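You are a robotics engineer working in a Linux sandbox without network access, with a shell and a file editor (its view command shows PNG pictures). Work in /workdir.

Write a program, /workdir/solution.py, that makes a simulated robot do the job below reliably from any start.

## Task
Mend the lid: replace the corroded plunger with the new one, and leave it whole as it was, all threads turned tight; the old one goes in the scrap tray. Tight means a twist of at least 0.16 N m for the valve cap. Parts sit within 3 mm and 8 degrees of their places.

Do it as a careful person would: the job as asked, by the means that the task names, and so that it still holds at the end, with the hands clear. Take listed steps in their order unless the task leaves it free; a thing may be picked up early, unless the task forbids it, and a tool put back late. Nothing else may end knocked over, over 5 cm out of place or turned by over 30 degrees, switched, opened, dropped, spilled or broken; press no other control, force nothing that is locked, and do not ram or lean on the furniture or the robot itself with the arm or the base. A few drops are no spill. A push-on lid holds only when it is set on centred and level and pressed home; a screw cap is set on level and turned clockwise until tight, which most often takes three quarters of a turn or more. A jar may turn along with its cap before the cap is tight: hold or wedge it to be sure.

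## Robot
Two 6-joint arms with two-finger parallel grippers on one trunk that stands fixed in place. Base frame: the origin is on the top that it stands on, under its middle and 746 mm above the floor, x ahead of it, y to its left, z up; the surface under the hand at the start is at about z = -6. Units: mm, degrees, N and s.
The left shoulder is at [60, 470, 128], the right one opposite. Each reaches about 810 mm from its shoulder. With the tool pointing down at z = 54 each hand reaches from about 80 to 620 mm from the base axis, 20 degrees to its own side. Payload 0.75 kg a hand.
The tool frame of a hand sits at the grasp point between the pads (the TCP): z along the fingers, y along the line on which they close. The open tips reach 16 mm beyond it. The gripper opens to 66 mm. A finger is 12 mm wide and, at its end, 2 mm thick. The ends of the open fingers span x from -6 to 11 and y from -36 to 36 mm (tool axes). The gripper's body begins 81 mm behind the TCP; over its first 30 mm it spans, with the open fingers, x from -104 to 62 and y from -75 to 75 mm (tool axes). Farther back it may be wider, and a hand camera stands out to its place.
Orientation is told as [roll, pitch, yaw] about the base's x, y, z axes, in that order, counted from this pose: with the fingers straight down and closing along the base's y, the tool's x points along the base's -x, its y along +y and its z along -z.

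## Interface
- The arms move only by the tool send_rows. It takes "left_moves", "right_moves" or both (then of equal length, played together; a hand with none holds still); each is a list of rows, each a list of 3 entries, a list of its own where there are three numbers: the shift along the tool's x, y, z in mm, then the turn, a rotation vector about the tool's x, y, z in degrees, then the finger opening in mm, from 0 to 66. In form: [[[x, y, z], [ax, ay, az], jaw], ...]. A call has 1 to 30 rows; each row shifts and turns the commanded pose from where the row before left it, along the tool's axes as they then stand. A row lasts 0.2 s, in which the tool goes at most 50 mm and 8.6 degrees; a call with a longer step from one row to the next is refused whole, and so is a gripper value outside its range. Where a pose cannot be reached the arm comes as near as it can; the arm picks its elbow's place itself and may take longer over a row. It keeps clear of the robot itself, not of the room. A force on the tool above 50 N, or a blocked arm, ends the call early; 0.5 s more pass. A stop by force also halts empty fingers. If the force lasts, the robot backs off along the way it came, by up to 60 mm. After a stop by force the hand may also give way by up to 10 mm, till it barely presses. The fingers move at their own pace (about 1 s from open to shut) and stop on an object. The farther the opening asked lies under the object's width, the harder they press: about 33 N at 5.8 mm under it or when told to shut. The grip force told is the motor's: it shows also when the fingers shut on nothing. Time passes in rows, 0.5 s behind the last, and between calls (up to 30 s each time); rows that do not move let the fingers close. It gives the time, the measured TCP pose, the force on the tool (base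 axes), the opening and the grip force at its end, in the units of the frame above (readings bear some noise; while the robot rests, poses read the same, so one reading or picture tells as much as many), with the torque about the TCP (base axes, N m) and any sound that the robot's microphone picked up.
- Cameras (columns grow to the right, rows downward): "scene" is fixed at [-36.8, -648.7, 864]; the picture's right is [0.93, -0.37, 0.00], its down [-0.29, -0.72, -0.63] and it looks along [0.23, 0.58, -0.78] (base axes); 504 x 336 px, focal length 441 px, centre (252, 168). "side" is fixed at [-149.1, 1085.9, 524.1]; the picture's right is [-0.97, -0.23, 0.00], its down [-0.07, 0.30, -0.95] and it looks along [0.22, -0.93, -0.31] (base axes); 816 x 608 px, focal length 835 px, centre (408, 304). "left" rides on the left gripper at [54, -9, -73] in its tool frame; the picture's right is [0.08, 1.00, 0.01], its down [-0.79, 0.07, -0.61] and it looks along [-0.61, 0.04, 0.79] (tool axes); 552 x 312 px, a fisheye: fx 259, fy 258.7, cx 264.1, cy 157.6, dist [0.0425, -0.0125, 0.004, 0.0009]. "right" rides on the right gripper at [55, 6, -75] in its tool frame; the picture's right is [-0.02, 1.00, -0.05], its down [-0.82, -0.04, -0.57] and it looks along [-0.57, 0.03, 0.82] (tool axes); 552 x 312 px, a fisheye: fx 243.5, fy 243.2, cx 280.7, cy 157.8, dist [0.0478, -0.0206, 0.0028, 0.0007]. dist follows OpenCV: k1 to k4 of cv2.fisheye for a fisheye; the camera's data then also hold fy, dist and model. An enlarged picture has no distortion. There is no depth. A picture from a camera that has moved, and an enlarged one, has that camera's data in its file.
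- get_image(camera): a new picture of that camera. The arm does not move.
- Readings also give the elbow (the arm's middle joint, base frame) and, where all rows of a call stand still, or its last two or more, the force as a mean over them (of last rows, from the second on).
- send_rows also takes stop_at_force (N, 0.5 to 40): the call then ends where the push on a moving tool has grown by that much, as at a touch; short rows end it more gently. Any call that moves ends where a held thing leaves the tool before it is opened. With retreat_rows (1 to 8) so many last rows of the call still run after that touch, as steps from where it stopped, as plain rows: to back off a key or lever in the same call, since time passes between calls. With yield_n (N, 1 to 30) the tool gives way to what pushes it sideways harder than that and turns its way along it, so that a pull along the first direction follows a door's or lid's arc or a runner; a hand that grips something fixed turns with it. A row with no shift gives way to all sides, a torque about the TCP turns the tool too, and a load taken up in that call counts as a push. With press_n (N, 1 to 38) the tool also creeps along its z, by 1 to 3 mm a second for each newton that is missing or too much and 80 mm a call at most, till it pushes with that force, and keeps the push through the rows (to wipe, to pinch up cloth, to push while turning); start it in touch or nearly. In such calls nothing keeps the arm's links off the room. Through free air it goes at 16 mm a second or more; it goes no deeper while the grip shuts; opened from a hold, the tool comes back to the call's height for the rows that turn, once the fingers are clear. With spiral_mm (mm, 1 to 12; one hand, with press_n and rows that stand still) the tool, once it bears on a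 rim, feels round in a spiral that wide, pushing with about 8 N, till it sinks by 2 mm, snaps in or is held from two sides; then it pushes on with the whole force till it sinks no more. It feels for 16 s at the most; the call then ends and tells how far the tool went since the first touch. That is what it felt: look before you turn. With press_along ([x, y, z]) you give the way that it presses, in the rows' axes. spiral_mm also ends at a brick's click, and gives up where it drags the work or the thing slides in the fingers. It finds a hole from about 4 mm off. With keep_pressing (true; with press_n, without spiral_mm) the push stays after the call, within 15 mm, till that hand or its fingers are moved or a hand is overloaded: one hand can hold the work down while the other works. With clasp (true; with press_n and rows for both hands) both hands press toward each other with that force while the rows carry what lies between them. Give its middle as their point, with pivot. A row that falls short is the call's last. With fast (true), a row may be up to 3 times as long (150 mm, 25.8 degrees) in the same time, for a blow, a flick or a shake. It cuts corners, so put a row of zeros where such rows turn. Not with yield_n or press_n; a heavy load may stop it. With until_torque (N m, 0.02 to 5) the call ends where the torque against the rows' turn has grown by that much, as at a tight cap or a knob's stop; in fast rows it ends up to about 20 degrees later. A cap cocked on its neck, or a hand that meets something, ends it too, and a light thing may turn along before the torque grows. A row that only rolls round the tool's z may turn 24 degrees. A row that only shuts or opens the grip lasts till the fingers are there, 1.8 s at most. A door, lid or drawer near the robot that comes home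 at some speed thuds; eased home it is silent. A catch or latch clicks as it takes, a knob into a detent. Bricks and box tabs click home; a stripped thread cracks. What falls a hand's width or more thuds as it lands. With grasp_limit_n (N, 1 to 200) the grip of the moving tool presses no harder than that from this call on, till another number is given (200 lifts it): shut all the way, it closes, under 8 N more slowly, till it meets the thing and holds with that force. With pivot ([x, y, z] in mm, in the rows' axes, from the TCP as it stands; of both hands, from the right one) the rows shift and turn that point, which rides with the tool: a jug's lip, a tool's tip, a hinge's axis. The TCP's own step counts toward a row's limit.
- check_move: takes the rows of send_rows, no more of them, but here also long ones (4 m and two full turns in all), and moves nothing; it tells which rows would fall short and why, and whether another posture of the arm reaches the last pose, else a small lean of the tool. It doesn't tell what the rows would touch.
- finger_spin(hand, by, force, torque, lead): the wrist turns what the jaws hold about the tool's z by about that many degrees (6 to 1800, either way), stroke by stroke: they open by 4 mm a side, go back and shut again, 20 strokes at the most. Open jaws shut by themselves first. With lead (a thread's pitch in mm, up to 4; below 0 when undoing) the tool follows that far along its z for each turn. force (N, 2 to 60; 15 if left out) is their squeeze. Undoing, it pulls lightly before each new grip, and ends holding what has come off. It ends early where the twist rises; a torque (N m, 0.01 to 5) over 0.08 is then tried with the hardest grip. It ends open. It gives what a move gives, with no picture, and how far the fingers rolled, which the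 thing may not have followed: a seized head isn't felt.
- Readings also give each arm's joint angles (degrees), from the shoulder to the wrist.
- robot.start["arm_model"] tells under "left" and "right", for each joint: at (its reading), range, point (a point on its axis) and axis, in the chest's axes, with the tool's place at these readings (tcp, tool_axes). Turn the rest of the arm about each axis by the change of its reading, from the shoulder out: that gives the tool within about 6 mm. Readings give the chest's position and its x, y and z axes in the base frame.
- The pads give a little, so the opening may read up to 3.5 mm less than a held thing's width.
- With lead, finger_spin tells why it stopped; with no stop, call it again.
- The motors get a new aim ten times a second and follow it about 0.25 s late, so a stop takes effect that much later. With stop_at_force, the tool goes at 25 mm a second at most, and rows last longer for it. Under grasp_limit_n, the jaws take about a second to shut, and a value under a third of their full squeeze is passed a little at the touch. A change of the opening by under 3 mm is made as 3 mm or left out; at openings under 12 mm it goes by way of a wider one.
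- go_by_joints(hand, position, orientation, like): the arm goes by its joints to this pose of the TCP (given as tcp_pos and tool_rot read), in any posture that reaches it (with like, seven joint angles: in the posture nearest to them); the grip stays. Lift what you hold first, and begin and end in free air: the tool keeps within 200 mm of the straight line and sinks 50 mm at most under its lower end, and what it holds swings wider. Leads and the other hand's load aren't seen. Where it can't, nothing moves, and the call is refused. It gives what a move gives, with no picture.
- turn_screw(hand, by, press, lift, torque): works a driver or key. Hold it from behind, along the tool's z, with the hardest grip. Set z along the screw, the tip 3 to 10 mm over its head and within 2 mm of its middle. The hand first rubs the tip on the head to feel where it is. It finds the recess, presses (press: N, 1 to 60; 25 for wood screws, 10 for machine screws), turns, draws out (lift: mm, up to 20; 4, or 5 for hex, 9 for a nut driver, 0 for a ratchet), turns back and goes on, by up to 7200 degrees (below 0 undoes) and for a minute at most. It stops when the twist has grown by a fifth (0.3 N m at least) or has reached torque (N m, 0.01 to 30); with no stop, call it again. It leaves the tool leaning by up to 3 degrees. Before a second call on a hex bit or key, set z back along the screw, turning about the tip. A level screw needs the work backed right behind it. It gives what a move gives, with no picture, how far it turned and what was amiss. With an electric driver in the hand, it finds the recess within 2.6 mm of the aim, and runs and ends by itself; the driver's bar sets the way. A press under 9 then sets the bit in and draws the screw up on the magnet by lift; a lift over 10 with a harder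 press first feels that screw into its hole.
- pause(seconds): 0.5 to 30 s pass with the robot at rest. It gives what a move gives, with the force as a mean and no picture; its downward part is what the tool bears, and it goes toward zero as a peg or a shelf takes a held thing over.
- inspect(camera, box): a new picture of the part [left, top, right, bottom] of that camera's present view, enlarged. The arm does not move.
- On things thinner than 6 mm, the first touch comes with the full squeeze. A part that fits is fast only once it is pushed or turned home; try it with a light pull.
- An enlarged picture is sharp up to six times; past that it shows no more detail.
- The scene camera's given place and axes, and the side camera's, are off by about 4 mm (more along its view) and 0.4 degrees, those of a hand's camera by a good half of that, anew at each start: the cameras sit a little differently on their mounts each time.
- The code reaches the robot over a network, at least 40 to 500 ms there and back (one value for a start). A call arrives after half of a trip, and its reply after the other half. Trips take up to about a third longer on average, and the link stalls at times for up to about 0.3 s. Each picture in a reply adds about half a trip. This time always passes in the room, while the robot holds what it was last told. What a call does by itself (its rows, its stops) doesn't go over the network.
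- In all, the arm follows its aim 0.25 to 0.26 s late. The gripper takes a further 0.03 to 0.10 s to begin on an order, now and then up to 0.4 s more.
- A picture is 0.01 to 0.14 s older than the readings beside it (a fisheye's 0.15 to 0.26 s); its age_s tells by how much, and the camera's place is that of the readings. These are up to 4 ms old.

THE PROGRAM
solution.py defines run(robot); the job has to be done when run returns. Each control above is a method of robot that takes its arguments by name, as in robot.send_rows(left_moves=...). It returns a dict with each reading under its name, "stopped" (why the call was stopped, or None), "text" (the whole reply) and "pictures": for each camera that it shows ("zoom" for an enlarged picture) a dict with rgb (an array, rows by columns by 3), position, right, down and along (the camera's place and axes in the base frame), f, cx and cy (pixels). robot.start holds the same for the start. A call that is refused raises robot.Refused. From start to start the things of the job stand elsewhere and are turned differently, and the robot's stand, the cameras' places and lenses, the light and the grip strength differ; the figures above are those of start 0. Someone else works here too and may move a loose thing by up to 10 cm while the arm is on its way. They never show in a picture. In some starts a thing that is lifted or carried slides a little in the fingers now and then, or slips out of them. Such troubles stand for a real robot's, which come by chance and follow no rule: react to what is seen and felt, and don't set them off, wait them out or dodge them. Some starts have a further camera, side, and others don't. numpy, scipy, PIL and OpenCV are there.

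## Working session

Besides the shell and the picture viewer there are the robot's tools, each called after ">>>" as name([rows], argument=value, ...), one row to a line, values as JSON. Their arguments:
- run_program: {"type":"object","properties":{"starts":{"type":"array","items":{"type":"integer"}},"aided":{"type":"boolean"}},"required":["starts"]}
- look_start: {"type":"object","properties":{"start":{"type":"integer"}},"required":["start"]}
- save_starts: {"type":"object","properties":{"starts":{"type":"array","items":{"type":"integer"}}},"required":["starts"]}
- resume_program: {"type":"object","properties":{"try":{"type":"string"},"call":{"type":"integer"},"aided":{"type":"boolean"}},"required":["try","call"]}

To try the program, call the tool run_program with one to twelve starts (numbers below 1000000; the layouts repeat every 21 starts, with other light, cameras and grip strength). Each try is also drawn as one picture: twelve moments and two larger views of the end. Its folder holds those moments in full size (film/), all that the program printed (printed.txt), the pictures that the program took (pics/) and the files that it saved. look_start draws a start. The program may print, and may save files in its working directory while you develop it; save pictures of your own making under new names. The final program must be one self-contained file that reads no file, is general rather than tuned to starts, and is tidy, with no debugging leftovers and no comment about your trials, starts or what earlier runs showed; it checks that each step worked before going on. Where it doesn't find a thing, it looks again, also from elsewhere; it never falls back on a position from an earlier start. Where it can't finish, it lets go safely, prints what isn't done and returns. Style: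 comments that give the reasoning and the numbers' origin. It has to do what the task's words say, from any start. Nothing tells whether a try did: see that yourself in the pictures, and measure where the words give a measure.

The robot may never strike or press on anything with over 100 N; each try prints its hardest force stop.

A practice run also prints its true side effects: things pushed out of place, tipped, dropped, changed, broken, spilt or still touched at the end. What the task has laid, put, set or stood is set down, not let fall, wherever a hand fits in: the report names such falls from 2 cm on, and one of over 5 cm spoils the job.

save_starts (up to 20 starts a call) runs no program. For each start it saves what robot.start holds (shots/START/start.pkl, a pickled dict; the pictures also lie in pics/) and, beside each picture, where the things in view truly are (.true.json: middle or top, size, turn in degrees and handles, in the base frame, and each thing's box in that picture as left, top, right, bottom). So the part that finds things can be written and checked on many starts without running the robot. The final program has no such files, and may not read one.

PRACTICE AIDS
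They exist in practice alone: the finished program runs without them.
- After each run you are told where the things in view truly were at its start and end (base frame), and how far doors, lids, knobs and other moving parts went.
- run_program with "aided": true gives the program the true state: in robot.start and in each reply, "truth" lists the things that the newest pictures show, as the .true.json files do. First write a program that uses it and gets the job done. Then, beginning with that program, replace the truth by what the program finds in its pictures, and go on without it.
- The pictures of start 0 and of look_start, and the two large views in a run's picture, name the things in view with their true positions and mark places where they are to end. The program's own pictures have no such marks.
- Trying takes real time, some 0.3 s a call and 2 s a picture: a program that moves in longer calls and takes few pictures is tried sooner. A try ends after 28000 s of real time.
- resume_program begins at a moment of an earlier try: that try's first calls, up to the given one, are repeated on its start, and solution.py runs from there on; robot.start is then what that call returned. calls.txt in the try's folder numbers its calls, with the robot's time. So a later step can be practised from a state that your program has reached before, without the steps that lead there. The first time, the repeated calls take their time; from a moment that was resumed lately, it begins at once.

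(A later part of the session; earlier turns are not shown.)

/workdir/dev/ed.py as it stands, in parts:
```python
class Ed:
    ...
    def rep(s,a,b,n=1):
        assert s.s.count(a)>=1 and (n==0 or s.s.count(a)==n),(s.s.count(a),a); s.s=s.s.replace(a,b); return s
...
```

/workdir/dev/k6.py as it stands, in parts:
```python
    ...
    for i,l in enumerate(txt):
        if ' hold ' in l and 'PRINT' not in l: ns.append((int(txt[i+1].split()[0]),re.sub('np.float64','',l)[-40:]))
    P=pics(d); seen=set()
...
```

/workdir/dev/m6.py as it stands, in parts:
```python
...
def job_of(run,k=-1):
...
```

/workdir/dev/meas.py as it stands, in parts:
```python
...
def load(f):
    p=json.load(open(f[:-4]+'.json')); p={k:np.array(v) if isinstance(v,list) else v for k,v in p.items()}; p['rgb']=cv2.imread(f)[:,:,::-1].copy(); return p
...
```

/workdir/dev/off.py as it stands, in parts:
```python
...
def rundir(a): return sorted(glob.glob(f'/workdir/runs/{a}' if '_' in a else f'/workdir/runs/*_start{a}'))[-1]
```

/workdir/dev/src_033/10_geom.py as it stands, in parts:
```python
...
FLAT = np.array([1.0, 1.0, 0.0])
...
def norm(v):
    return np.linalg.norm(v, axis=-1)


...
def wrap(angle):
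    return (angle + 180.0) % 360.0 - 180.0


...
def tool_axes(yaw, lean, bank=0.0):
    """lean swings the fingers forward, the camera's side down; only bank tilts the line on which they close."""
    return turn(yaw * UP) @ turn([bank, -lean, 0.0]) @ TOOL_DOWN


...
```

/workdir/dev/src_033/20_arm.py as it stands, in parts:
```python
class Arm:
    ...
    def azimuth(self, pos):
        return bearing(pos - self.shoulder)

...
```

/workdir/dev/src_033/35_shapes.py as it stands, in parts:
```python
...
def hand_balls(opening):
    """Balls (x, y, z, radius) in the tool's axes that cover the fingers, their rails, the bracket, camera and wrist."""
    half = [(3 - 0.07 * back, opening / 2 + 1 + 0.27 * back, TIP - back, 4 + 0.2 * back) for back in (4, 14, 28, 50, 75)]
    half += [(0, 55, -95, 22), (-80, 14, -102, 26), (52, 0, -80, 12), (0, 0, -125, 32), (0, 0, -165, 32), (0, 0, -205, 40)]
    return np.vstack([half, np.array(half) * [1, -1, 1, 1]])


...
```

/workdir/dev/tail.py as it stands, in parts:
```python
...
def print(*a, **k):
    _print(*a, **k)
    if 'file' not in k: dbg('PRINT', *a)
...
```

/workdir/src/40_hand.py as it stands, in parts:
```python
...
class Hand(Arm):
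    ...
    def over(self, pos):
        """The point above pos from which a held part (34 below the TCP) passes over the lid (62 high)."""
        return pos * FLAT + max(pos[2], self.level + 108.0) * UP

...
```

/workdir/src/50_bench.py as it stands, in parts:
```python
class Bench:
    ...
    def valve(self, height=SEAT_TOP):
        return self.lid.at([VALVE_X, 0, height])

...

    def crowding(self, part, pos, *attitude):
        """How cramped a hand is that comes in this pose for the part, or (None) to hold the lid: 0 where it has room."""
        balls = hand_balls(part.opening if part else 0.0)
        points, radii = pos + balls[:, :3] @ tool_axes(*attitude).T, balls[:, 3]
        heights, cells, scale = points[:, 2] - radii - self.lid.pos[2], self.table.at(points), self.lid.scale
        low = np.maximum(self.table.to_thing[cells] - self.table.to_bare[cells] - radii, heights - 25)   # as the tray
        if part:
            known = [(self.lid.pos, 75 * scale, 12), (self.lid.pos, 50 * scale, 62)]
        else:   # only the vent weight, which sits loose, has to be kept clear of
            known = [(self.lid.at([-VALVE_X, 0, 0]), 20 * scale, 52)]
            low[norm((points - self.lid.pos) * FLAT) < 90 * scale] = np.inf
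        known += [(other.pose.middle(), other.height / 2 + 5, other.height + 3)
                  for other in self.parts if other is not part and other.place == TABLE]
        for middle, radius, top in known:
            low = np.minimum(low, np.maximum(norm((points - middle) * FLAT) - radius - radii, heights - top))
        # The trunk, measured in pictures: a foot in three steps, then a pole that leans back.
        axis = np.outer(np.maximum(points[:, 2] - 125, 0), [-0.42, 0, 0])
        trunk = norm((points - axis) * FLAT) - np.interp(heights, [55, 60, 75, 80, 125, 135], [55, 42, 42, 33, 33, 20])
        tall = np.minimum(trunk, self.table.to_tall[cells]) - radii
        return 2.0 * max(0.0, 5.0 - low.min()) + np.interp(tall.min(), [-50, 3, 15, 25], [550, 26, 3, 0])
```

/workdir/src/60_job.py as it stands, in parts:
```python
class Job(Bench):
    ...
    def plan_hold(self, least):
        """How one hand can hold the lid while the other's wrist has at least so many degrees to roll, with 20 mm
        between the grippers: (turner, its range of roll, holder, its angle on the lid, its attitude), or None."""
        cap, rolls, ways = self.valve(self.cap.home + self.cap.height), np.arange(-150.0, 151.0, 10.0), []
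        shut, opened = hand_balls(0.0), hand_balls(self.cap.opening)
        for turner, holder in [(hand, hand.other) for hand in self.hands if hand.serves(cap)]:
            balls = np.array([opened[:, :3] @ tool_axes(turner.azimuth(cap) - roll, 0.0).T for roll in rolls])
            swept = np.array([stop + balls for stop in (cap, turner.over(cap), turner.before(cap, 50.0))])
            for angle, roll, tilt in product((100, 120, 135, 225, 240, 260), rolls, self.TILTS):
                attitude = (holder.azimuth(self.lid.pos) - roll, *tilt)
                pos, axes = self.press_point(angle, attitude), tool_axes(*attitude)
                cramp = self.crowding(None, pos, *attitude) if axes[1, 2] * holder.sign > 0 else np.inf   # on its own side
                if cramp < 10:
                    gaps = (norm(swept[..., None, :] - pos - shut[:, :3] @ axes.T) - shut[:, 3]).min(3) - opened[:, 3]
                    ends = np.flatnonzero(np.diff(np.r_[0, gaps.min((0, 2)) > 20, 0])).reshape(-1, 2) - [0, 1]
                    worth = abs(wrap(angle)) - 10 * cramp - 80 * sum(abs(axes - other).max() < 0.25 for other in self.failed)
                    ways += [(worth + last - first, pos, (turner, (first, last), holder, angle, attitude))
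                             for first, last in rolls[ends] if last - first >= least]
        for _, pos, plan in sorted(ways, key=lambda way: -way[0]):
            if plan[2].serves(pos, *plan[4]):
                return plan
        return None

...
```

```bash
cd /workdir && cat src/30_view.py src/35_shapes.py; cat dev/tail.py; cat dev/m8.py dev/m6.py
```

```text
class View:
    """One picture, with its camera's place in some frame."""

    def __init__(self, picture, eye=None, axes=None):
        self.rgb = picture["rgb"]
        self.eye = np.array(picture["position"] if eye is None else eye, float)
        self.axes = camera_axes(picture) if axes is None else axes
        self.focal = np.array([picture["f"], picture.get("fy", picture["f"])])
        self.centre = np.array([picture["cx"], picture["cy"]]) - 0.5   # pixels are counted by their middles
        self.bend = np.array(picture["dist"]) if picture.get("model") == "fisheye" else None
        self.size = np.array(self.rgb.shape[1::-1])
        self.clear = np.ones(self.rgb.shape[:2], np.uint8)             # 0 where the hand is in the way
        # On a log scale an edge is as strong in the shade as in the light; the 16 keeps grain down.
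        self.tone = np.log(cv2.GaussianBlur(self.rgb.astype(np.float32), (0, 0), 0.9) + 16.0)

    def stretch(self, angle):
        return 1.0 + sum(k * angle ** (2 * i + 2) for i, k in enumerate(self.bend))

    def project(self, points):
        local = (points - self.eye) @ self.axes
        if self.bend is None:
            flat = local[..., :2] / np.maximum(local[..., 2:], 1.0)
        else:
            angle = np.arctan2(norm(local[..., :2]), local[..., 2])
            flat = unit(local[..., :2]) * (angle * self.stretch(angle))[..., None]
        return self.centre + self.focal * flat

    def rays(self, pixels):
        flat = (pixels - self.centre) / self.focal
        if self.bend is not None:
            angle = norm(flat)
            for _ in range(8):
                angle = norm(flat) / self.stretch(angle)
            flat = unit(flat) * np.tan(np.minimum(angle, 1.5))[..., None]
        return unit(np.concatenate([flat, np.ones_like(flat[..., :1])], -1)) @ self.axes.T

    def on_level(self, pixels, height):
        rays = self.rays(pixels)
        return self.eye + rays * (height - self.eye[2]) / np.minimum(rays[..., 2:], -0.05)

    def pixels_per_mm(self, point):
        return self.focal[0] / norm(point - self.eye)

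    def cells(self, pixels):
        """Rows and columns of these pixels, and whether each of them shows the room."""
        whole = np.rint(pixels).astype(np.int32)
        inside = np.clip(whole, 3, self.size - 4)
        rows, columns = inside[..., 1], inside[..., 0]
        return rows, columns, (rows == whole[..., 1]) & (columns == whole[..., 0]) & (self.clear[rows, columns] > 0)

    def tones(self, points):
        """The tone that the picture has at these points, and whether it shows them."""
        rows, columns, seen = self.cells(self.project(points))
        return self.tone[rows, columns], seen

    def hide(self, points, margin=0.012):
        """Mark what lies behind the convex body of these points, and a margin in radians, as unseen."""
        hull = cv2.convexHull(np.rint(np.clip(self.project(points), -2e4, 2e4)).astype(np.int32))
        cv2.fillConvexPoly(self.clear, hull, 0)
        cv2.polylines(self.clear, [hull], True, 0, int(2 * margin * self.focal[0]) + 3)

    def normals(self, points, tangents):
        pixels = self.project(points)
        return pixels, unit(self.project(points + 0.1 * tangents) - pixels)[:, ::-1] * [1, -1]

    @cached_property
    def gradient(self):
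        """The steepest colour channel's slope at each pixel, and the slope that mere grain gives."""
        dx, dy = (cv2.Sobel(self.tone, cv2.CV_32F, *order, scale=0.125) for order in ((1, 0), (0, 1)))
        steepest = (dx * dx + dy * dy).argmax(2)[..., None]
        dx, dy = (np.take_along_axis(d, steepest, 2)[..., 0] for d in (dx, dy))
        return dx, dy, max(float(np.median(np.hypot(dx, dy)[self.clear > 0])), 0.004)

    @cached_property
    def distances(self):
        """For each of 12 directions, every pixel's distance from the nearest edge that runs that way."""
        dx, dy, grain = self.gradient
        gain = 100.0 / grain
        edges = cv2.Canny((dx * gain).astype(np.int16), (dy * gain).astype(np.int16), 220, 430, L2gradient=True) > 0
        angle = np.arctan2(dy, dx) * 12 / np.pi
        return np.array([cv2.distanceTransform((~edges | (abs((angle - k + 6) % 12 - 6) > 1.3)).astype(np.uint8),
                                               cv2.DIST_L2, 3) for k in range(12)])

    def match(self, points, tangents, shifts, slack):
        """For each shift of an outline, how much of it lies on edges of the picture: 0 to 1. slack is in pixels."""
        normals = self.normals(points + shifts.mean(0), tangents)[1]
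        way = np.rint(np.arctan2(normals[:, 1], normals[:, 0]) * 12 / np.pi).astype(int) % 12
        rows, columns, seen = self.cells(self.project(points + shifts[:, None]))
        near = np.maximum(0.0, 1.0 - (self.distances[way, rows, columns] / slack) ** 2)
        return (near * seen).sum(1) / np.maximum(seen.sum(1), 0.4 * len(points))

    def edges_near(self, points, tangents, reach):
        """The picture's edge across each outline point, within reach pixels: place, normal, and whether found."""
        pixels, normals = self.normals(points, tangents)
        steps = np.arange(-reach - 1.0, reach + 1.01, 0.25)
        across = (pixels[:, None] + steps[:, None] * normals[:, None]).astype(np.float32)
        tones = cv2.remap(self.tone, across[..., 0], across[..., 1], cv2.INTER_CUBIC, borderMode=cv2.BORDER_REPLICATE)
        slope = abs(tones[:, 6:] - tones[:, :-6]).max(2) / 1.5
        peak = slope[:, 1:-1] * (slope[:, 1:-1] >= np.maximum(slope[:, 2:], slope[:, :-2]))
        peak *= peak > 2.5 * self.gradient[2]
        chosen = (np.sqrt(peak) * np.exp(-(steps[4:-4] / reach) ** 2)).argmax(1)
        found = pixels + steps[4:-4][chosen, None] * normals
        return found, normals, (peak.max(1) > 0) & self.cells(found)[2]


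def camera_axes(picture):
    return Rotation.from_matrix(np.array([picture[k] for k in ("right", "down", "along")]).T).as_matrix()


class Shape:
    """A part made of upright turned pieces (x, [(radius, height), ...]), with the circles that show as edges."""

    def __init__(self, pieces, rings, lines=()):
        self.pieces = [(x, np.array(profile, float)) for x, profile in pieces]
        self.rings, self.lines = list(rings), list(lines)

    def __add__(self, other):
        return Shape(self.pieces + other.pieces, self.rings + other.rings, self.lines + other.lines)

    def moved(self, dx, dz):
        return Shape([(x + dx, profile + [0, dz]) for x, profile in self.pieces],
                     [(x + dx, r, z + dz) for x, r, z in self.rings])

    @cached_property
    def hull(self):
        around = heading(np.arange(0, 360, 20.0))
        return np.vstack([r * around + [x, 0, z] for x, profile in self.pieces for r, z in profile])

    def outline(self, eye):
        """Points and tangents of the edges that can be seen from eye, in the part's own frame."""
        points, tangents, lines = [], [], list(self.lines)
        for x, r, z in self.rings:
            angles = np.linspace(0, 360, int(14 * r ** 0.55), endpoint=False)
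            points.append(r * heading(angles) + [x, 0, z])
            tangents.append(heading(angles + 90))
        for x, profile in self.pieces:
            towards = eye[:2] - [x, 0]
            for (r0, z0), (r1, z1) in zip(profile, profile[1:]):
                if r0 == r1 and z1 - z0 > 6 and norm(towards) > r0:   # a wall shows where the view grazes it
                    for side in (-1, 1):
                        out = r0 * heading(bearing(towards) + side * np.degrees(np.arccos(r0 / norm(towards))))
                        lines.append((out + [x, 0, z0], out + [x, 0, z1]))
        for a, b in lines:
            count = int(norm(np.cross(b - a, unit(eye - a))) / 1.2)
            points.append(a + np.outer(np.arange(count) + 0.5, b - a) / max(count, 1))
            tangents.append(np.tile(unit(b - a), (count, 1)))
        points, tangents = np.vstack(points), np.vstack(tangents)
        seen = self.shows(points, eye)
        return points[seen], tangents[seen]

    def shows(self, points, eye):
        """Which of these points the part itself does not hide from eye."""
        sight = points[:, None] + unit(eye - points)[:, None] * np.geomspace(0.6, 70, 16)[:, None]
        seen = np.ones(len(points), bool)
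        for x, profile in self.pieces:
            wall = np.interp(sight[..., 2], profile[:, 1], profile[:, 0], left=0, right=0)
            seen &= (norm(sight[..., :2] - [x, 0]) > wall - 0.05).all(1)
        return seen


class Pose:
    """A shape at some place, turn and scale."""

    def __init__(self, shape, pos, rot, scale):
        self.shape, self.pos, self.rot, self.scale = shape, np.array(pos, float), rot, scale

    def at(self, local):
        return self.pos + self.scale * np.asarray(local, float) @ self.rot.T

    def outline(self, view):
        points, tangents = self.shape.outline((view.eye - self.pos) @ self.rot / self.scale)
        return self.at(points), tangents @ self.rot.T

    def nudged(self, shift, twist=(0, 0, 0), about=None):
        about, step = self.pos if about is None else about, turn(twist)
        return Pose(self.shape, about + step @ (self.pos - about) + shift, step @ self.rot, self.scale)

    def carried(self, pos, rot):
        """This pose, given in some frame, in the frame in which that one has the place pos and the axes rot."""
        return Pose(self.shape, pos + rot @ self.pos, rot @ self.rot, self.scale)

    def hull(self):
        return self.at(self.shape.hull)

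    def middle(self):
        return self.at(UP * self.shape.hull[:, 2].max() / 2)

    def as_(self, shape):
        return Pose(shape, self.pos, self.rot, self.scale)

    def slid(self, eye, ratio):
        """The pose that looks the same from eye but is larger and farther by this ratio."""
        return Pose(self.shape, eye + ratio * (self.pos - eye), self.rot, self.scale * ratio)

    def score(self, view, slack=2.0):
        return float(view.match(*self.outline(view), np.zeros((1, 3)), slack)[0])

    def search(self, view, shifts, step):
        """The best of these shifts, which lie step mm apart, as (score, pose)."""
        scores = view.match(*self.outline(view), shifts, max(1.5, 1.2 * step * view.pixels_per_mm(self.pos)))
        return float(scores.max()), self.nudged(shifts[scores.argmax()])

    def fit(self, view, spread, reach=(6, 4, 3, 2, 2)):
        """Pull the outline onto the picture's edges. spread tells how far (3 x mm, 3 x degrees) it may be off."""
        pose, moved, spread = self, np.zeros(6), np.maximum(spread, 1e-3)
        for pixels in reach:
            points, tangents = pose.outline(view)
            found, normals, good = view.edges_near(points, tangents, pixels)
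            points, found, normals = points[good], found[good], normals[good]
            lever, here = np.radians(points - pose.pos), view.project(points)
            ways = list(np.eye(3)) + [np.cross(axis, lever) for axis in np.eye(3)]
            slopes = np.stack([((view.project(points + 0.01 * w) - here) * normals).sum(1) / 0.01 for w in ways], 1)
            miss, step = ((found - here) * normals).sum(1), np.zeros(6)
            for _ in range(6):   # Cauchy weights let stray edges go
                weighted = slopes.T / (1.0 + ((miss - slopes @ step) / (0.3 * pixels)) ** 2)
                step = np.linalg.solve(weighted @ slopes + np.diag(spread ** -2.0),
                                       weighted @ miss - moved / spread ** 2)
            pose, moved = pose.nudged(step[:3], step[3:]), moved + step
        return pose


def finger(side, opening, back):
    """The four corners of a finger's cross-section, back mm behind its tip, in the tool's axes.
    The numbers are a fit of straight edges to pictures of the fingers."""
    front, rear = 8.57 + 0.2 * back, -1.24 - 0.348 * back
    inner, outer = opening / 2 + 0.093 * back, opening / 2 + 1.3 + 0.447 * back
    return np.array([[x, side * y, TIP - back] for x, y in ((front, outer), (front, inner), (rear, inner), (rear, outer))])


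def finger_edges(opening):
    ends = [(finger(side, opening, 0), finger(side, opening, 28)) for side in (-1, 1)]
    return Shape([], [], [line for tip, back in ends
                          for line in ((tip[0], back[0]), (tip[1], tip[2]), (tip[2], back[2]))])


def hand_balls(opening):
    """Balls (x, y, z, radius) in the tool's axes that cover the fingers, their rails, the bracket, camera and wrist."""
    half = [(3 - 0.07 * back, opening / 2 + 1 + 0.27 * back, TIP - back, 4 + 0.2 * back) for back in (4, 14, 28, 50, 75)]
    half += [(0, 55, -95, 22), (-80, 14, -102, 26), (52, 0, -80, 12), (0, 0, -125, 32), (0, 0, -165, 32), (0, 0, -205, 40)]
    return np.vstack([half, np.array(half) * [1, -1, 1, 1]])


# The parts as measured in close pictures, for a lid 150 mm across; all of them scale with the lid.
# Heights count from each part's foot, and the lid's x points from its middle to the valve.
PLUNGER = Shape([(0, [(3, 0), (4.5, 3), (4.5, 14), (7, 14.01), (7, 26), (6, 27)])],
                [(0, 3, 0), (0, 4.5, 5.6), (0, 7, 14), (0, 7, 26), (0, 6, 27)])
CAP = Shape([(0, [(13, 0), (13, 12), (13.75, 12.01), (13.75, 30), (12, 33)])],
            [(0, 8.3, 0), (0, 13, 0), (0, 12, 33), (0, 1.8, 33)])
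RIM = Shape([], [(0, 75.2, 4)])
VALVE_X, SEAT_TOP, NUT_TOP = 36.0, 40.0, 25.0
NUT = 13.6 * heading(np.arange(30.0, 400.0, 60.0)) + [VALVE_X, 0, NUT_TOP]
LID = RIM + Shape([(0, [(75.2, 0), (75.2, 4), (66, 10), (52, 15.5), (36, 19), (0, 21)]),        # dome
                   (0, [(11, 21), (11, 25)]),                                                   # boss
                   (-36, [(11, 29), (11, 43), (9, 45.8)]),                                      # vent weight
                   (VALVE_X, [(11.7, 19), (11.7, NUT_TOP), (8, 25.01), (8, 39), (7, SEAT_TOP)])],  # seat
                  [(0, 11, 25), (0, 6.9, 25), (-36, 9, 45.8)], zip(NUT, NUT[1:]))
SEAT_MOUTH = Shape([], [(VALVE_X, 7.1, SEAT_TOP), (VALVE_X, 5.8, SEAT_TOP)])

# Weights of the log tones of red, green and blue that bring out each colour.
BRASS, VERDIGRIS, RED = (0.0, 1.0, -1.0), (-1.0, 1.0, 0.0), (1.0, -1.0, 0.0)
VALVE, TABLE, TRAY, HELD, LOST = "on the valve", "on the table", "in the scrap tray", "in a hand", "not found"


class Part:
    """A loose part. On the valve its foot enters at the height mouth, and comes to rest at the height home."""

    def __init__(self, name, shape, tint, mouth, home, place):
        self.name, self.shape, self.tint = name, shape, np.array(tint, np.float32)
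        self.mouth, self.home, self.place = mouth, home, place
        self.radius, self.height = shape.pieces[0][1].max(0)
        self.top = Shape(shape.pieces, [ring for ring in shape.rings if ring[2] == self.height])
        self.rise = 0.0                         # how far it stands above its home
        self.opening = 2 * self.radius + 28.0   # of the fingers that come to take it
        self.pose = None                        # where it was last seen off the valve
        self.vain = []                          # where a closer look did not find it

    def tcp_for(self, pose, yaw, lean):
        """Where the TCP goes to take the part 6 mm from its top, or from its foot if that is up. The fingertips
        then reach nearly one radius beyond that point, which is as far as they can when it lies on the table."""
        point = pose.at(UP * (6.0 if pose.rot[2, 2] < -0.7 else self.height - 6.0))
        return point - tool_axes(yaw, lean) @ [2.5 + 0.06 * lean, 0.0, TIP + 2.0 - self.radius * pose.scale]




import pickle as _pk, os as _os, traceback as _tb, time as _time
np.set_printoptions(precision=1, suppress=True, linewidth=220)
_G = {}
class Spy:
    def __init__(s, r):
        s.r = r; s.start = r.start; s.Refused = r.Refused; s.truth = {}; s.n = 0; s.t = 0; s.np = 0; s.fresh = False; s.log = []
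        s._t(r.start)
    def _t(s, o):
        for t in o.get('truth', []) or []: s.truth[t['name']] = t
    def __getattr__(s, n):
        f = getattr(s.r, n)
        def g(**k):
            o = f(**k); s.n += 1; s._t(o); s.t = o.get('time', s.t); s.np += bool(o.get('pictures'))
            s.log.append((n, k, {a: b for a, b in o.items() if a != 'pictures'}))
            x = [l for l in o['text'].split('\n') if not l.startswith(('left_', 'right_', 'chest', 'time', 'left joints', 'right joints'))] if n == 'send_rows' else []
            if x: dbg('!!', ' / '.join(x)[:220])
            return o
        return g
def dbg(*a, pic=None, truth=False, quiet=False):
    s = _G['spy']; f = _G['f']
    t = ''
    if truth and s.truth:
        T = {k: '%s%s y%d t%d' % (k, np.array(s.truth[n]['centre']).astype(int).tolist(), s.truth[n]['yaw'], s.truth[n]['tilt']) for k, n in (('L', 'aluminium cooker lid'), ('C', 'valve cap'), ('O', 'corroded plunger'), ('N', 'new plunger'), ('T', 'scrap tray')) if n in s.truth}
        t = ' '.join(v.replace(', ', ',') for k, v in T.items() if _G.get(k) != v); _G.update(T); t = t and '  T: ' + t
    if not quiet: print(s.n, '%.0fs' % s.t, *[round(float(x), 2) if isinstance(x, (float, np.floating)) else x for x in a], t, file=f); f.flush()
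    if pic:
        v = pic[0]
        _G['pics'].append((s.n, a[0], cv2.imencode('.png', v.rgb)[1], cv2.imencode('.png', v.clear)[1], v.eye, v.axes, v.focal, v.centre, v.bend,
                           [p and (p.shape.pieces, p.shape.rings, p.shape.lines, p.pos, p.rot, p.scale) for p in pic[1:]], dict(s.truth)))
_run = run
_ph = Job.hold_lid
def _hl(self):
    try: return _ph(self)
    finally: _G.setdefault('maps', []).append((self.table.bare.copy(), self.table.to_tall.copy(), dict(_G['spy'].truth))); _pk.dump(_G['maps'], open('maps.pkl', 'wb'))
Job.hold_lid = _hl
_print = print
def print(*a, **k):
    _print(*a, **k)
    if 'file' not in k: dbg('PRINT', *a)
def run(robot):
    s = _G['spy'] = Spy(robot); _G['f'] = open('dbg.txt', 'w'); _G['pics'] = []; t = _time.process_time()
    _pk.dump({k: v for k, v in robot.start.items()}, open('start.pkl', 'wb'))
    try: _run(s)
    except Exception: print(_tb.format_exc()[-900:])
    finally:
        dbg('END', s.np, 'pics, cpu', round(_time.process_time() - t), truth=True)
        _pk.dump(_G['pics'], open('pics.pkl', 'wb')); _pk.dump(s.log, open('calls.pkl', 'wb'))
__name__='x'
exec(open('/workdir/dev/m6.py').read())
for d in sorted(glob.glob('runs/032_start*'))+['runs/028_start9']:
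    if not os.path.exists(d+'/maps.pkl'): continue
    j,T=job_of(d[5:],0); L=T['aluminium cooker lid']; t=time.time()
    p=j.plan_hold(40); sh=None
    if p is None:
        try: sh=j.better_place(); j.lid=j.lid.nudged(sh); p=j.plan_hold(40)
        except Trouble as e: sh=e
    f=lambda p:p and (p[0].hand,np.array(p[1]),p[3],round(p[2].roll(j.lid.pos,p[4][0])),p[4][1:],round(j.crowding(None,j.press_point(*p[3:]),*p[4]),1))
    if p: j.failed.append(tool_axes(*p[4]))
    print(d[5:],L['centre'][:2],L['yaw'],sh,f(p),f(j.plan_hold(40)),round(time.time()-t,1))
exec(open('/workdir/dev/off.py').read())
def job_of(run,k=-1):
    d=rundir(run); st=pickle.load(open(d+'/start.pkl','rb')); j=Job(Fake(st))
    bare,tall,T=pickle.load(open(d+'/maps.pkl','rb'))[k]; L=T['aluminium cooker lid']; lev=L['foot_top_z'][0]
    j.lid=Pose(LID,[*L['centre'][:2],lev],turn(L['yaw']*UP),L['size'][0]/150.4)
    for h in j.hands: h.level=lev
    t=j.table; t.bare=bare; patches = cv2.connectedComponents(bare.astype(np.uint8))[1]
    table = bare & np.isin(patches, patches[t.points[..., 0] < 230])
    t.to_thing,t.to_bare,t.to_tall=distance_to(~table)*3,distance_to(table)*3,tall
    j.tray=np.array([*(T.get('scrap tray') or {'centre':[0,0]})['centre'][:2],lev])
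    return j,T
if __name__=='__main__':
    j,T=job_of('032_start29'); part=j.new; h=j.hands[1]
    rot=turn(-93*UP)@turn([0,90,0]); pose=Pose(PLUNGER,[13.7,-50.4,1.2],rot,1.02)
    for yaw in -93+np.arange(0,360,90):
        for lean in (0,-20,25,-40,50):
            pos=part.tcp_for(pose,yaw,lean); print(yaw,lean,pos,round(j.crowding(part,pos,yaw,lean)),h.serves(pos,yaw,lean),round(h.roll(pos,yaw)))
    j,T=job_of('032_start30'); self=j
    cap, rolls = self.valve(self.cap.home + self.cap.height), np.arange(-150.0, 151.0, 10.0)
    shut, opened = hand_balls(0.0), hand_balls(self.cap.opening)
    turner,holder=j.hands
    balls = np.array([opened[:, :3] @ tool_axes(turner.azimuth(cap) - roll, 0.0).T for roll in rolls])
    swept = np.array([stop + balls for stop in (cap, turner.over(cap), turner.before(cap, 50.0))])
    for angle,tilt in product((60,75,90,100,120,240,260,270,285,300),Job.TILTS+((-40.,0.),(45.,0.),(30.,30.),(30.,-30.))):
        B=[]
        for roll in rolls:
            attitude = (holder.azimuth(self.lid.pos) - roll, *tilt)
            pos, axes = self.press_point(angle, attitude), tool_axes(*attitude)
            cramp = self.crowding(None, pos, *attitude)
            gaps = (norm(swept[..., None, :] - pos - shut[:, :3] @ axes.T) - shut[:, 3]).min(3) - opened[:, 3]
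            ends = np.flatnonzero(np.diff(np.r_[0, gaps.min((0, 2)) > 20, 0])).reshape(-1, 2) - [0, 1]
            for f,l in rolls[ends]:
                if l-f>=30 and holder.serves(pos,*attitude): B.append((round(cramp),int(l-f),int(roll),round(float(axes[1,2]),2)))
        if B: print(angle,tilt,sorted(B)[:3])
```

```bash
cd /workdir && grep -n -E "hold|!!|PRINT|slide|stroke" runs/037_start20/dbg.txt | cut -c1-260 | head -60; echo; grep -E "^[0-9]+ [0-9]+s hold " runs/03[4-7]_start*/dbg.txt | sed -E 's/np.float64//g' | cut -c1-150 | awk '{print $1,$4,$5,$6}' | sort | uniq | head -100
```

```text
15:40 51s slide [ 21.2 -21.2  -0. ] 
20:54 72s hold right (np.float64(-20.0), np.float64(150.0)) 225 (np.float64(-167.93767810507387), -28.0, 28.0) 
22:74 99s holding [-0.2 -1.6  3.5] [ 0.6  2.1 18. ]   T: L[66,125,15] y-83 t0 C[70,88,38] y15 t0
28:93 127s stroke 170.0 -0.1 27.7   T: L[65,125,15] y-83 t0 C[70,87,39] y-178 t0
34:100 139s stroke 340.0 -0.1 28.3   T: L[65,124,15] y-83 t0 C[70,87,39] y-7 t0
40:113 157s stroke 510.0 -0.1 29.0   T: C[69,86,40] y162 t0 O[69,86,35] y-83 t0
46:120 169s stroke 680.0 -0.1 28.3   T: C[69,86,41] y-30 t0
52:127 182s stroke 850.0 -0.12 27.7   T: L[64,123,15] y-84 t0 C[68,85,42] y140 t0 O[68,85,35] y-84 t0
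58:142 202s stroke 1020.0 -0.12 28.8   T: L[63,122,15] y-85 t0 C[67,85,42] y-49 t0 O[67,84,35] y-85 t0
64:149 214s stroke 1190.0 -0.09 28.8   T: C[67,84,43] y120 t2
70:156 226s stroke 1360.0 -0.12 27.5   T: C[67,84,43] y-71 t2
124:356 472s hold right (np.float64(-150.0), np.float64(150.0)) 225 (np.float64(-209.14675150625965), -28.0, 28.0) 
126:377 509s holding [-0.7 -1.   4.3] [ 0.8  0.3 12.3]   T: L[64,121,15] y-83 t0 C[69,83,42] y-31 t0 N[68,83,35] y15 t0
127:391 530s !! right hand out of reach, approached as far as the arm can: row 2 (row 2: the arm would meet the robot's body; short by 4.0 mm and 0.0 degrees) 
128:391 530s PRINT Trying again: the right arm fell short 
130:406 564s hold right (np.float64(-150.0), np.float64(150.0)) 225 (np.float64(-209.14675150625965), -28.0, 28.0) 
132:421 590s holding [-1.6  1.5  3.7] [-0.2  0.   3.4]   T: L[64,119,15] y-83 t0 C[69,82,42] y-31 t0 N[68,81,35] y15 t0
135:442 619s !! right hand out of reach, approached as far as the arm can: row 2 (row 2: the arm would meet the robot's body; short by 7.0 mm and 1.0 degrees) 
136:442 619s PRINT Trying again: the right arm fell short 
138:459 656s hold right (np.float64(-40.0), np.float64(150.0)) 225 (np.float64(-239.45685585969534), -28.0, -28.0) 
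140:476 685s holding [ 0.6 -3.6  4.5] [ 2.2  2.7 14.1]   T: L[65,117,15] y-83 t0 C[70,80,42] y-31 t0 N[70,80,35] y15 t0
175:666 927s slide [-22.1  31.1  -0. ] 
181:680 947s PRINT Done: the new plunger is in, the valve cap is tight, and the corroded plunger is in the scrap tray. 

runs/034_start30/dbg.txt:327 right ((-150.0), (150.0))
runs/034_start30/dbg.txt:58 right ((-150.0), (150.0))
runs/034_start42/dbg.txt:401 right ((-150.0), (-30.0))
runs/034_start42/dbg.txt:46 right ((-150.0), (-30.0))
runs/034_start44/dbg.txt:368 right ((-20.0), (150.0))
runs/034_start44/dbg.txt:43 right ((-20.0), (150.0))
runs/034_start45/dbg.txt:363 right ((-10.0), (150.0))
runs/034_start45/dbg.txt:56 right ((-10.0), (150.0))
runs/034_start46/dbg.txt:358 right ((-150.0), (-30.0))
runs/034_start46/dbg.txt:40 right ((-150.0), (-20.0))
runs/034_start47/dbg.txt:37 right ((20.0), (150.0))
runs/034_start47/dbg.txt:374 right ((10.0), (150.0))
runs/034_start48/dbg.txt:356 right ((-30.0), (150.0))
runs/034_start48/dbg.txt:44 right ((-30.0), (150.0))
runs/034_start49/dbg.txt:38 right ((20.0), (150.0))
runs/034_start49/dbg.txt:524 right ((10.0), (150.0))
runs/034_start52/dbg.txt:350 right ((-150.0), (-20.0))
runs/034_start52/dbg.txt:39 right ((-150.0), (-20.0))
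runs/034_start53/dbg.txt:331 right ((-150.0), (-20.0))
runs/034_start53/dbg.txt:38 right ((-150.0), (-10.0))
runs/034_start55/dbg.txt:309 right ((-40.0), (150.0))
runs/034_start55/dbg.txt:38 right ((-40.0), (150.0))
runs/034_start72/dbg.txt:336 right ((-150.0), (150.0))
runs/034_start72/dbg.txt:56 right ((-150.0), (150.0))
runs/035_start56/dbg.txt:318 right ((-150.0), (20.0))
runs/035_start56/dbg.txt:38 right ((-150.0), (40.0))
runs/035_start57/dbg.txt:380 right ((-150.0), (150.0))
runs/035_start57/dbg.txt:44 right ((10.0), (150.0))
runs/035_start58/dbg.txt:44 right ((-150.0), (-20.0))
runs/035_start58/dbg.txt:484 right ((-150.0), (-30.0))
runs/035_start59/dbg.txt:106 right ((50.0), (150.0))
runs/035_start59/dbg.txt:434 right ((-30.0), (150.0))
runs/035_start60/dbg.txt:356 right ((60.0), (150.0))
runs/035_start60/dbg.txt:38 right ((0.0), (150.0))
runs/035_start63/dbg.txt:40 right ((-150.0), (-30.0))
runs/035_start63/dbg.txt:474 right ((-150.0), (-10.0))
runs/035_start64/dbg.txt:37 right ((-150.0), (-30.0))
runs/035_start64/dbg.txt:459 right ((-150.0), (-30.0))
runs/035_start65/dbg.txt:326 right ((-20.0), (150.0))
runs/035_start65/dbg.txt:37 right ((-20.0), (150.0))
runs/035_start66/dbg.txt:37 right ((110.0), (150.0))
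runs/035_start66/dbg.txt:520 right ((-150.0), (-20.0))
runs/035_start67/dbg.txt:47 right ((-150.0), (-20.0))
runs/035_start67/dbg.txt:791 right ((-150.0), (-20.0))
runs/035_start68/dbg.txt:361 right ((20.0), (150.0))
runs/035_start68/dbg.txt:40 right ((20.0), (150.0))
runs/035_start70/dbg.txt:343 right ((30.0), (150.0))
runs/035_start70/dbg.txt:42 right ((20.0), (150.0))
runs/036_start59/dbg.txt:102 right ((50.0), (150.0))
runs/036_start59/dbg.txt:455 right ((40.0), (150.0))
runs/036_start67/dbg.txt:383 right ((-150.0), (-20.0))
runs/036_start67/dbg.txt:50 right ((-150.0), (-20.0))
runs/036_start69/dbg.txt:348 right ((-30.0), (150.0))
runs/036_start69/dbg.txt:38 right ((-30.0), (150.0))
runs/036_start71/dbg.txt:367 right ((-20.0), (150.0))
runs/036_start71/dbg.txt:42 right ((-40.0), (150.0))
runs/036_start71/dbg.txt:94 right ((-20.0), (150.0))
runs/036_start73/dbg.txt:355 right ((-150.0), (-20.0))
runs/036_start73/dbg.txt:37 right ((-150.0), (-20.0))
runs/036_start74/dbg.txt:37 right ((-150.0), (-10.0))
runs/036_start74/dbg.txt:463 right ((-150.0), (-10.0))
runs/036_start75/dbg.txt:379 right ((-150.0), (-10.0))
runs/036_start75/dbg.txt:46 right ((-150.0), (-10.0))
runs/036_start80/dbg.txt:40 right ((-10.0), (150.0))
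runs/036_start80/dbg.txt:451 right ((-10.0), (150.0))
runs/036_start81/dbg.txt:37 right ((0.0), (150.0))
runs/036_start81/dbg.txt:551 right ((-10.0), (150.0))
runs/036_start84/dbg.txt:453 right ((-150.0), (-30.0))
runs/036_start84/dbg.txt:72 right ((-150.0), (-10.0))
runs/036_start89/dbg.txt:357 right ((20.0), (150.0))
runs/036_start89/dbg.txt:39 right ((20.0), (150.0))
runs/036_start93/dbg.txt:443 right ((-150.0), (150.0))
runs/036_start93/dbg.txt:56 right ((-150.0), (150.0))
runs/037_start20/dbg.txt:356 right ((-150.0), (150.0))
runs/037_start20/dbg.txt:406 right ((-150.0), (150.0))
runs/037_start20/dbg.txt:459 right ((-40.0), (150.0))
runs/037_start20/dbg.txt:54 right ((-20.0), (150.0))
runs/037_start40/dbg.txt:340 right ((-30.0), (150.0))
runs/037_start40/dbg.txt:37 right ((-40.0), (150.0))
runs/037_start41/dbg.txt:111 right ((-150.0), (150.0))
runs/037_start41/dbg.txt:160 right ((-40.0), (150.0))
runs/037_start41/dbg.txt:540 right ((-40.0), (150.0))
runs/037_start41/dbg.txt:58 right ((-150.0), (150.0))
runs/037_start61/dbg.txt:354 right ((-40.0), (150.0))
runs/037_start61/dbg.txt:51 right ((-40.0), (150.0))
runs/037_start62/dbg.txt:368 right ((-20.0), (150.0))
runs/037_start62/dbg.txt:55 right ((-20.0), (150.0))
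```

```bash
cd /workdir && cat > dev/p1.py <<'EOF'
__name__='x'
exec(open('/workdir/dev/m6.py').read())
for run in ('037_start20','037_start41','034_start30','034_start72','036_start93','035_start57'):
    d=rundir(run)
    calls=pickle.load(open(d+'/calls.pkl','rb'))
    for i,(n,k,o) in enumerate(calls):
        if 'out of reach' in o['text']:
            print(run,i,o['right_tcp_pos'],o['right_tool_rot'],o['right_joint angles'],'L',o['left_tcp_pos'],o['left_tool_rot'],o['left_elbow'])
    j,T=job_of(run,-1); self=j
    cap = self.valve(self.cap.home + self.cap.height); t=j.hands[1]
    print(run,cap,[(int(r),round(j.crowding(j.cap,cap,t.azimuth(cap)-r,0.0))) for r in np.arange(-150,151,20)])
    balls=hand_balls(j.cap.opening)
    out=[]
    for r in np.arange(-150,151,20):
        o=[]
        for pos in (cap,t.over(cap)):
            points=pos+balls[:,:3]@tool_axes(t.azimuth(cap)-r,0).T; radii=balls[:,3]
            heights=points[:,2]-radii-j.lid.pos[2]
            axis = np.outer(np.maximum(points[:, 2] - 125, 0), [-0.42, 0, 0])
            trunk = norm((points - axis) * FLAT) - np.interp(heights, [55, 60, 75, 80, 125, 135], [55, 42, 42, 33, 33, 20])-radii
            o.append(round(trunk.min()))
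        out.append((int(r),*o))
    print('   trunk gap',out)
EOF
python dev/p1.py; grep -n -E "hold|!!|PRINT|slide" runs/037_start41/dbg.txt | cut -c1-220
```

```text
037_start20 390 [72.7, -34.0, 95.6] [3.2, 2.0, -121.2] [90.1, 18.7, 0.0, 90.4, -4.0, 70.9, -147.4] L [21.0, 161.2, 29.6] [28.7, 31.0, 153.8] [45.9, 436.9, 431.9]
037_start20 441 [73.5, 85.3, 73.8] [3.8, 2.7, -122.7] [90.3, 45.3, 0.0, 49.2, -4.7, 85.2, -146.6] L [19.7, 162.4, 28.3] [27.9, 30.1, 153.2] [45.9, 438.0, 432.2]
037_start20 [69.61 79.46 55.46] [(-150, 208), (-130, 209), (-110, 140), (-90, 46), (-70, 60), (-50, 67), (-30, 53), (-10, 29), (10, 39), (30, 46), (50, 47), (70, 45), (90, 46), (110, 55), (130, 67), (150, 60)]
   trunk gap [(-150, -11, 7), (-130, -11, 5), (-110, -4, 5), (-90, 21, 25), (-70, 9, 28), (-50, 5, 23), (-30, 11, 27), (-10, 20, 37), (10, 30, 49), (30, 20, 43), (50, 18, 39), (70, 28, 45), (90, 20, 38), (110, 11, 29), (130, 5, 23), (150, 9, 26)]
037_start41 93 [68.9, 92.4, 55.0] [1.2, 3.3, -151.9] [90.3, 47.9, 0.0, 48.0, -3.6, 83.6, -117.4] L [19.4, 166.4, 29.3] [28.6, 30.7, 154.3] [47.1, 440.0, 432.0]
037_start41 142 [68.6, 89.5, 58.0] [1.1, 2.5, -150.2] [90.1, 47.1, 0.0, 48.9, -2.8, 83.8, -119.5] L [20.9, 164.2, 29.4] [29.0, 30.4, 153.5] [48.0, 440.1, 432.1]
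037_start41 [70.26 84.55 54.46] [(-150, 178), (-130, 179), (-110, 90), (-90, 45), (-70, 53), (-50, 59), (-30, 45), (-10, 27), (10, 40), (30, 45), (50, 45), (70, 45), (90, 45), (110, 48), (130, 59), (150, 51)]
   trunk gap [(-150, -8, 9), (-130, -8, 9), (-110, 1, 9), (-90, 24, 30), (-70, 12, 31), (-50, 9, 27), (-30, 16, 31), (-10, 25, 42), (10, 33, 54), (30, 23, 46), (50, 23, 42), (70, 33, 49), (90, 24, 41), (110, 15, 32), (130, 9, 27), (150, 13, 31)]
034_start30 [111.81  78.02  58.62] [(-150, 42), (-130, 43), (-110, 43), (-90, 42), (-70, 42), (-50, 42), (-30, 28), (-10, 39), (10, 42), (30, 42), (50, 42), (70, 42), (90, 42), (110, 42), (130, 42), (150, 37)]
   trunk gap [(-150, 26, 45), (-130, 23, 38), (-110, 23, 38), (-90, 39, 51), (-70, 43, 63), (-50, 36, 56), (-30, 37, 56), (-10, 46, 63), (10, 55, 73), (30, 57, 80), (50, 51, 74), (70, 56, 76), (90, 54, 73), (110, 46, 63), (130, 37, 57), (150, 36, 56)]
034_start72 [99.62 93.96 58.62] [(-150, 43), (-130, 43), (-110, 42), (-90, 42), (-70, 42), (-50, 42), (-30, 33), (-10, 33), (10, 42), (30, 42), (50, 42), (70, 42), (90, 42), (110, 42), (130, 42), (150, 42)]
   trunk gap [(-150, 22, 39), (-130, 22, 38), (-110, 26, 38), (-90, 46, 55), (-70, 40, 60), (-50, 36, 56), (-30, 40, 58), (-10, 50, 67), (10, 59, 78), (30, 54, 76), (50, 52, 72), (70, 59, 77), (90, 52, 69), (110, 43, 61), (130, 36, 56), (150, 38, 58)]
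036_start93 [98.81 92.02 58.62] [(-150, 44), (-130, 44), (-110, 43), (-90, 42), (-70, 42), (-50, 42), (-30, 29), (-10, 37), (10, 42), (30, 42), (50, 42), (70, 42), (90, 42), (110, 42), (130, 42), (150, 38)]
   trunk gap [(-150, 21, 38), (-130, 20, 36), (-110, 24, 36), (-90, 44, 52), (-70, 39, 59), (-50, 34, 54), (-30, 38, 56), (-10, 47, 65), (10, 57, 76), (30, 52, 74), (50, 50, 70), (70, 57, 75), (90, 50, 68), (110, 41, 59), (130, 34, 54), (150, 36, 56)]
035_start57 [211.   -81.25  58.23] [(-150, 43), (-130, 43), (-110, 43), (-90, 43), (-70, 43), (-50, 44), (-30, 34), (-10, 31), (10, 63), (30, 188), (50, 188), (70, 117), (90, 82), (110, 66), (130, 45), (150, 43)]
   trunk gap [(-150, 132, 153), (-130, 127, 144), (-110, 114, 132), (-90, 114, 132), (-70, 115, 134), (-50, 130, 149), (-30, 132, 152), (-10, 126, 146), (10, 127, 147), (30, 135, 152), (50, 143, 161), (70, 145, 169), (90, 141, 165), (110, 145, 170), (130, 143, 161), (150, 135, 152)]
15:43 53s slide [ 21.2 -21.2  -0. ] 
20:58 74s hold right (np.float64(-150.0), np.float64(150.0)) 225 (np.float64(-207.9547827444857), -28.0, 28.0) 
22:75 99s holding [-0.9  0.3  4.4] [-0.8  3.4 11.2]   T: L[64,127,15] y-82 t0 C[69,89,38] y15 t0
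29:94 128s !! right hand out of reach, approached as far as the arm can: row 22 (row 22: the arm would meet the robot's body; short by 0.0 mm and 4.0 degrees) 
30:94 128s PRINT Trying again: the right arm fell short 
32:111 166s hold right (np.float64(-150.0), np.float64(150.0)) 225 (np.float64(-209.21980031648548), -28.0, 28.0) 
34:126 192s holding [0.5 0.6 4.3] [1.3 2.1 7.5]   T: L[64,125,15] y-82 t0 C[69,87,39] y-73 t0
40:143 219s !! right hand out of reach, approached as far as the arm can: row 22 (row 22: the arm would meet the robot's body; short by 0.0 mm and 3.0 degrees) 
41:143 219s PRINT Trying again: the right arm fell short 
43:160 257s hold right (np.float64(-40.0), np.float64(150.0)) 225 (np.float64(-239.25663169516883), -28.0, -28.0) 
45:178 287s holding [ 0.8 -1.   5.1] [ 0.3  3.7 13.4]   T: C[69,85,40] y-160 t0
92:265 437s !! heard: thud / stopped in row 11 (right hand): the held thing left the tool; the commanded pose is now the measured one 
93:265 437s PRINT Trying again: stopped in row 11 (right hand): the held thing left the tool; the commanded pose is now the measured one 
140:411 624s !! stopped in row 6 (right hand): the held thing left the tool; the commanded pose is now the measured one 
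141:411 624s PRINT Trying again: stopped in row 6 (right hand): the held thing left the tool; the commanded pose is now the measured one 
179:540 788s hold right (np.float64(-40.0), np.float64(150.0)) 225 (np.float64(-239.2108615334148), -28.0, -28.0) 
181:560 825s holding [ 1.1 -0.7  4.7] [-0.1  2.9 13.3] 
216:740 1051s PRINT Done: the new plunger is in, the valve cap is tight, and the corroded plunger is in the scrap tray. 
```

```bash
cd /workdir && cp -r src dev/src_037 && python - <<'EOF'
exec(open('/workdir/dev/ed.py').read())
with Ed('50_bench.py') as e:
    e.rep('''        # The trunk, measured in pictures: a foot in three steps, then a pole that leans back.
        axis = np.outer(np.maximum(points[:, 2] - 125, 0), [-0.42, 0, 0])
        trunk = norm((points - axis) * FLAT) - np.interp(heights, [55, 60, 75, 80, 125, 135], [55, 42, 42, 33, 33, 20])
        tall = np.minimum(trunk, self.table.to_tall[cells]) - radii
''','''        tall = np.minimum(self.to_trunk(points, radii), self.table.to_tall[cells] - radii)
''')
    e.rep('''    def crowding(self, part, pos, *attitude):
''','''    def to_trunk(self, points, radii):
        """How far these balls are from the trunk: as measured in pictures, a foot in three steps and a leaning pole."""
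        heights, axis = points[..., 2] - radii - self.lid.pos[2], np.maximum(points[..., 2:] - 125, 0) * [-0.42, 0, 0]
        girth = np.interp(heights, [55, 60, 75, 80, 125, 135], [55, 42, 42, 33, 33, 20])
        return norm((points - axis) * FLAT) - girth - radii

    def crowding(self, part, pos, *attitude):
''')
with Ed('60_job.py') as e:
    e.rep('''            for angle, roll, tilt in product((100, 120, 135, 225, 240, 260), rolls, self.TILTS):
''','''            free = self.to_trunk(swept[0], opened[:, 3]).min(1) > 4
            for angle, roll, tilt in product((100, 120, 135, 225, 240, 260), rolls, self.TILTS):
''')
    e.rep('''                cramp = self.crowding(None, pos, *attitude) if axes[1, 2] * holder.sign > 0 else np.inf   # on its own side
                if cramp < 10:
''','''                from_own_side = axes[1, 2] * holder.sign > 0
                if from_own_side and (cramp := self.crowding(None, pos, *attitude)) < 10:
''')
    e.rep('''                    ends = np.flatnonzero(np.diff(np.r_[0, gaps.min((0, 2)) > 20, 0])).reshape(-1, 2) - [0, 1]
                    worth = abs(wrap(angle)) - 10 * cramp - 80 * sum(abs(axes - other).max() < 0.25 for other in self.failed)
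''','''                    clear = free & (gaps.min((0, 2)) > 20)
                    ends = np.flatnonzero(np.diff(np.r_[0, clear, 0])).reshape(-1, 2) - [0, 1]
                    failures = sum(abs(axes - other).max() < 0.25 for other in self.failed)
                    worth = abs(wrap(angle)) - 10 * cramp - 80 * failures
''')
EOF
dev/build.sh final; awk 'length>120{print FILENAME": "FNR": "length": "$0}' src/*.py | grep -v "dbg("
```

```text
1695 solution.py
src/20_arm.py: 104: 128:         q = self.posture(pos, axes, np.array([self.sign * self.azimuth(wrist), 20, 90, 0, 70, self.sign * self.roll(pos, yaw)]))
src/20_arm.py: 137: 128:         yaw, lean, bank = (old if new is None else new for old, new in zip((self.yaw, self.lean, self.bank), (yaw, lean, bank)))
src/35_shapes.py: 6: 123:     return np.array([[x, side * y, TIP - back] for x, y in ((front, outer), (front, inner), (rear, inner), (rear, outer))])
src/35_shapes.py: 17: 121:     half = [(3 - 0.07 * back, opening / 2 + 1 + 0.27 * back, TIP - back, 4 + 0.2 * back) for back in (4, 14, 28, 50, 75)]
src/35_shapes.py: 18: 123:     half += [(0, 55, -95, 22), (-80, 14, -102, 26), (52, 0, -80, 12), (0, 0, -125, 32), (0, 0, -165, 32), (0, 0, -205, 40)]
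src/40_hand.py: 94: 122:                     (round_trunk(leave), (self.yaw, 0.0, 0.0), None), (round_trunk(arrive), (yaw, 0.0, 0.0), round_trunk),
src/40_hand.py: 131: 124:             score, pose = self.held.nudged(0, [0, swing, 0], middle).search(view, grid((6, 0.6), (1.2, 0.6), (8, 0.8)), 0.5)
src/45_find.py: 60: 121:     glare = light > np.clip(1.8 * np.median(light[6:][seen[6:]]), 170, 240)   # a highlight has no colour: it counts half
src/45_find.py: 151: 123:         bare = (np.ptp(off, axis=-1) < 0.2) & (-0.7 < light) & (light < 0.45) & (edge < 0.03 + 2 * np.median(edge[sample]))
src/50_bench.py: 128: 124:         heights = self.hand.level + np.array([0, 6, -6, 12, -12])   # the height that the arm reads changes with its posture
src/50_bench.py: 189: 122:                     cells = cells[~np.all([view.tones(cells + way)[1] for way in 25 * heading(np.arange(0, 360, 90))], 0)]
src/50_bench.py: 190: 125:                     found += [pair for pair in sight(view, part, self.lid.scale, MIDDLE, HALF) if self.may_be(part, pair[1])]
src/50_bench.py: 212: 126:         levels = hand.level + floor + np.array([0, -8, 8] if abs(hand.lean) > 10 else [0])   # leaning, it misreads its height
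src/50_bench.py: 213: 127:         score, pose = best(pair for z in levels for pair in sight(view, part, self.lid.scale, point * FLAT + z * UP, (50, 50)))
src/50_bench.py: 232: 121:         """How cramped a hand is that comes in this pose for the part, or (None) to hold the lid: 0 where it has room."""
src/60_job.py: 121: 123:         return self.easiest_yaw(part, pos, lambda yaw: 5 * abs(heading(yaw) @ across) + abs(self.hand.roll(pos, yaw)) / 40)
src/60_job.py: 548: 129:         if not self.check_valve(self.cap) or self.cap.rise > 3.6:   # off its thread it stands 5 high; the camera errs by up to 3
```

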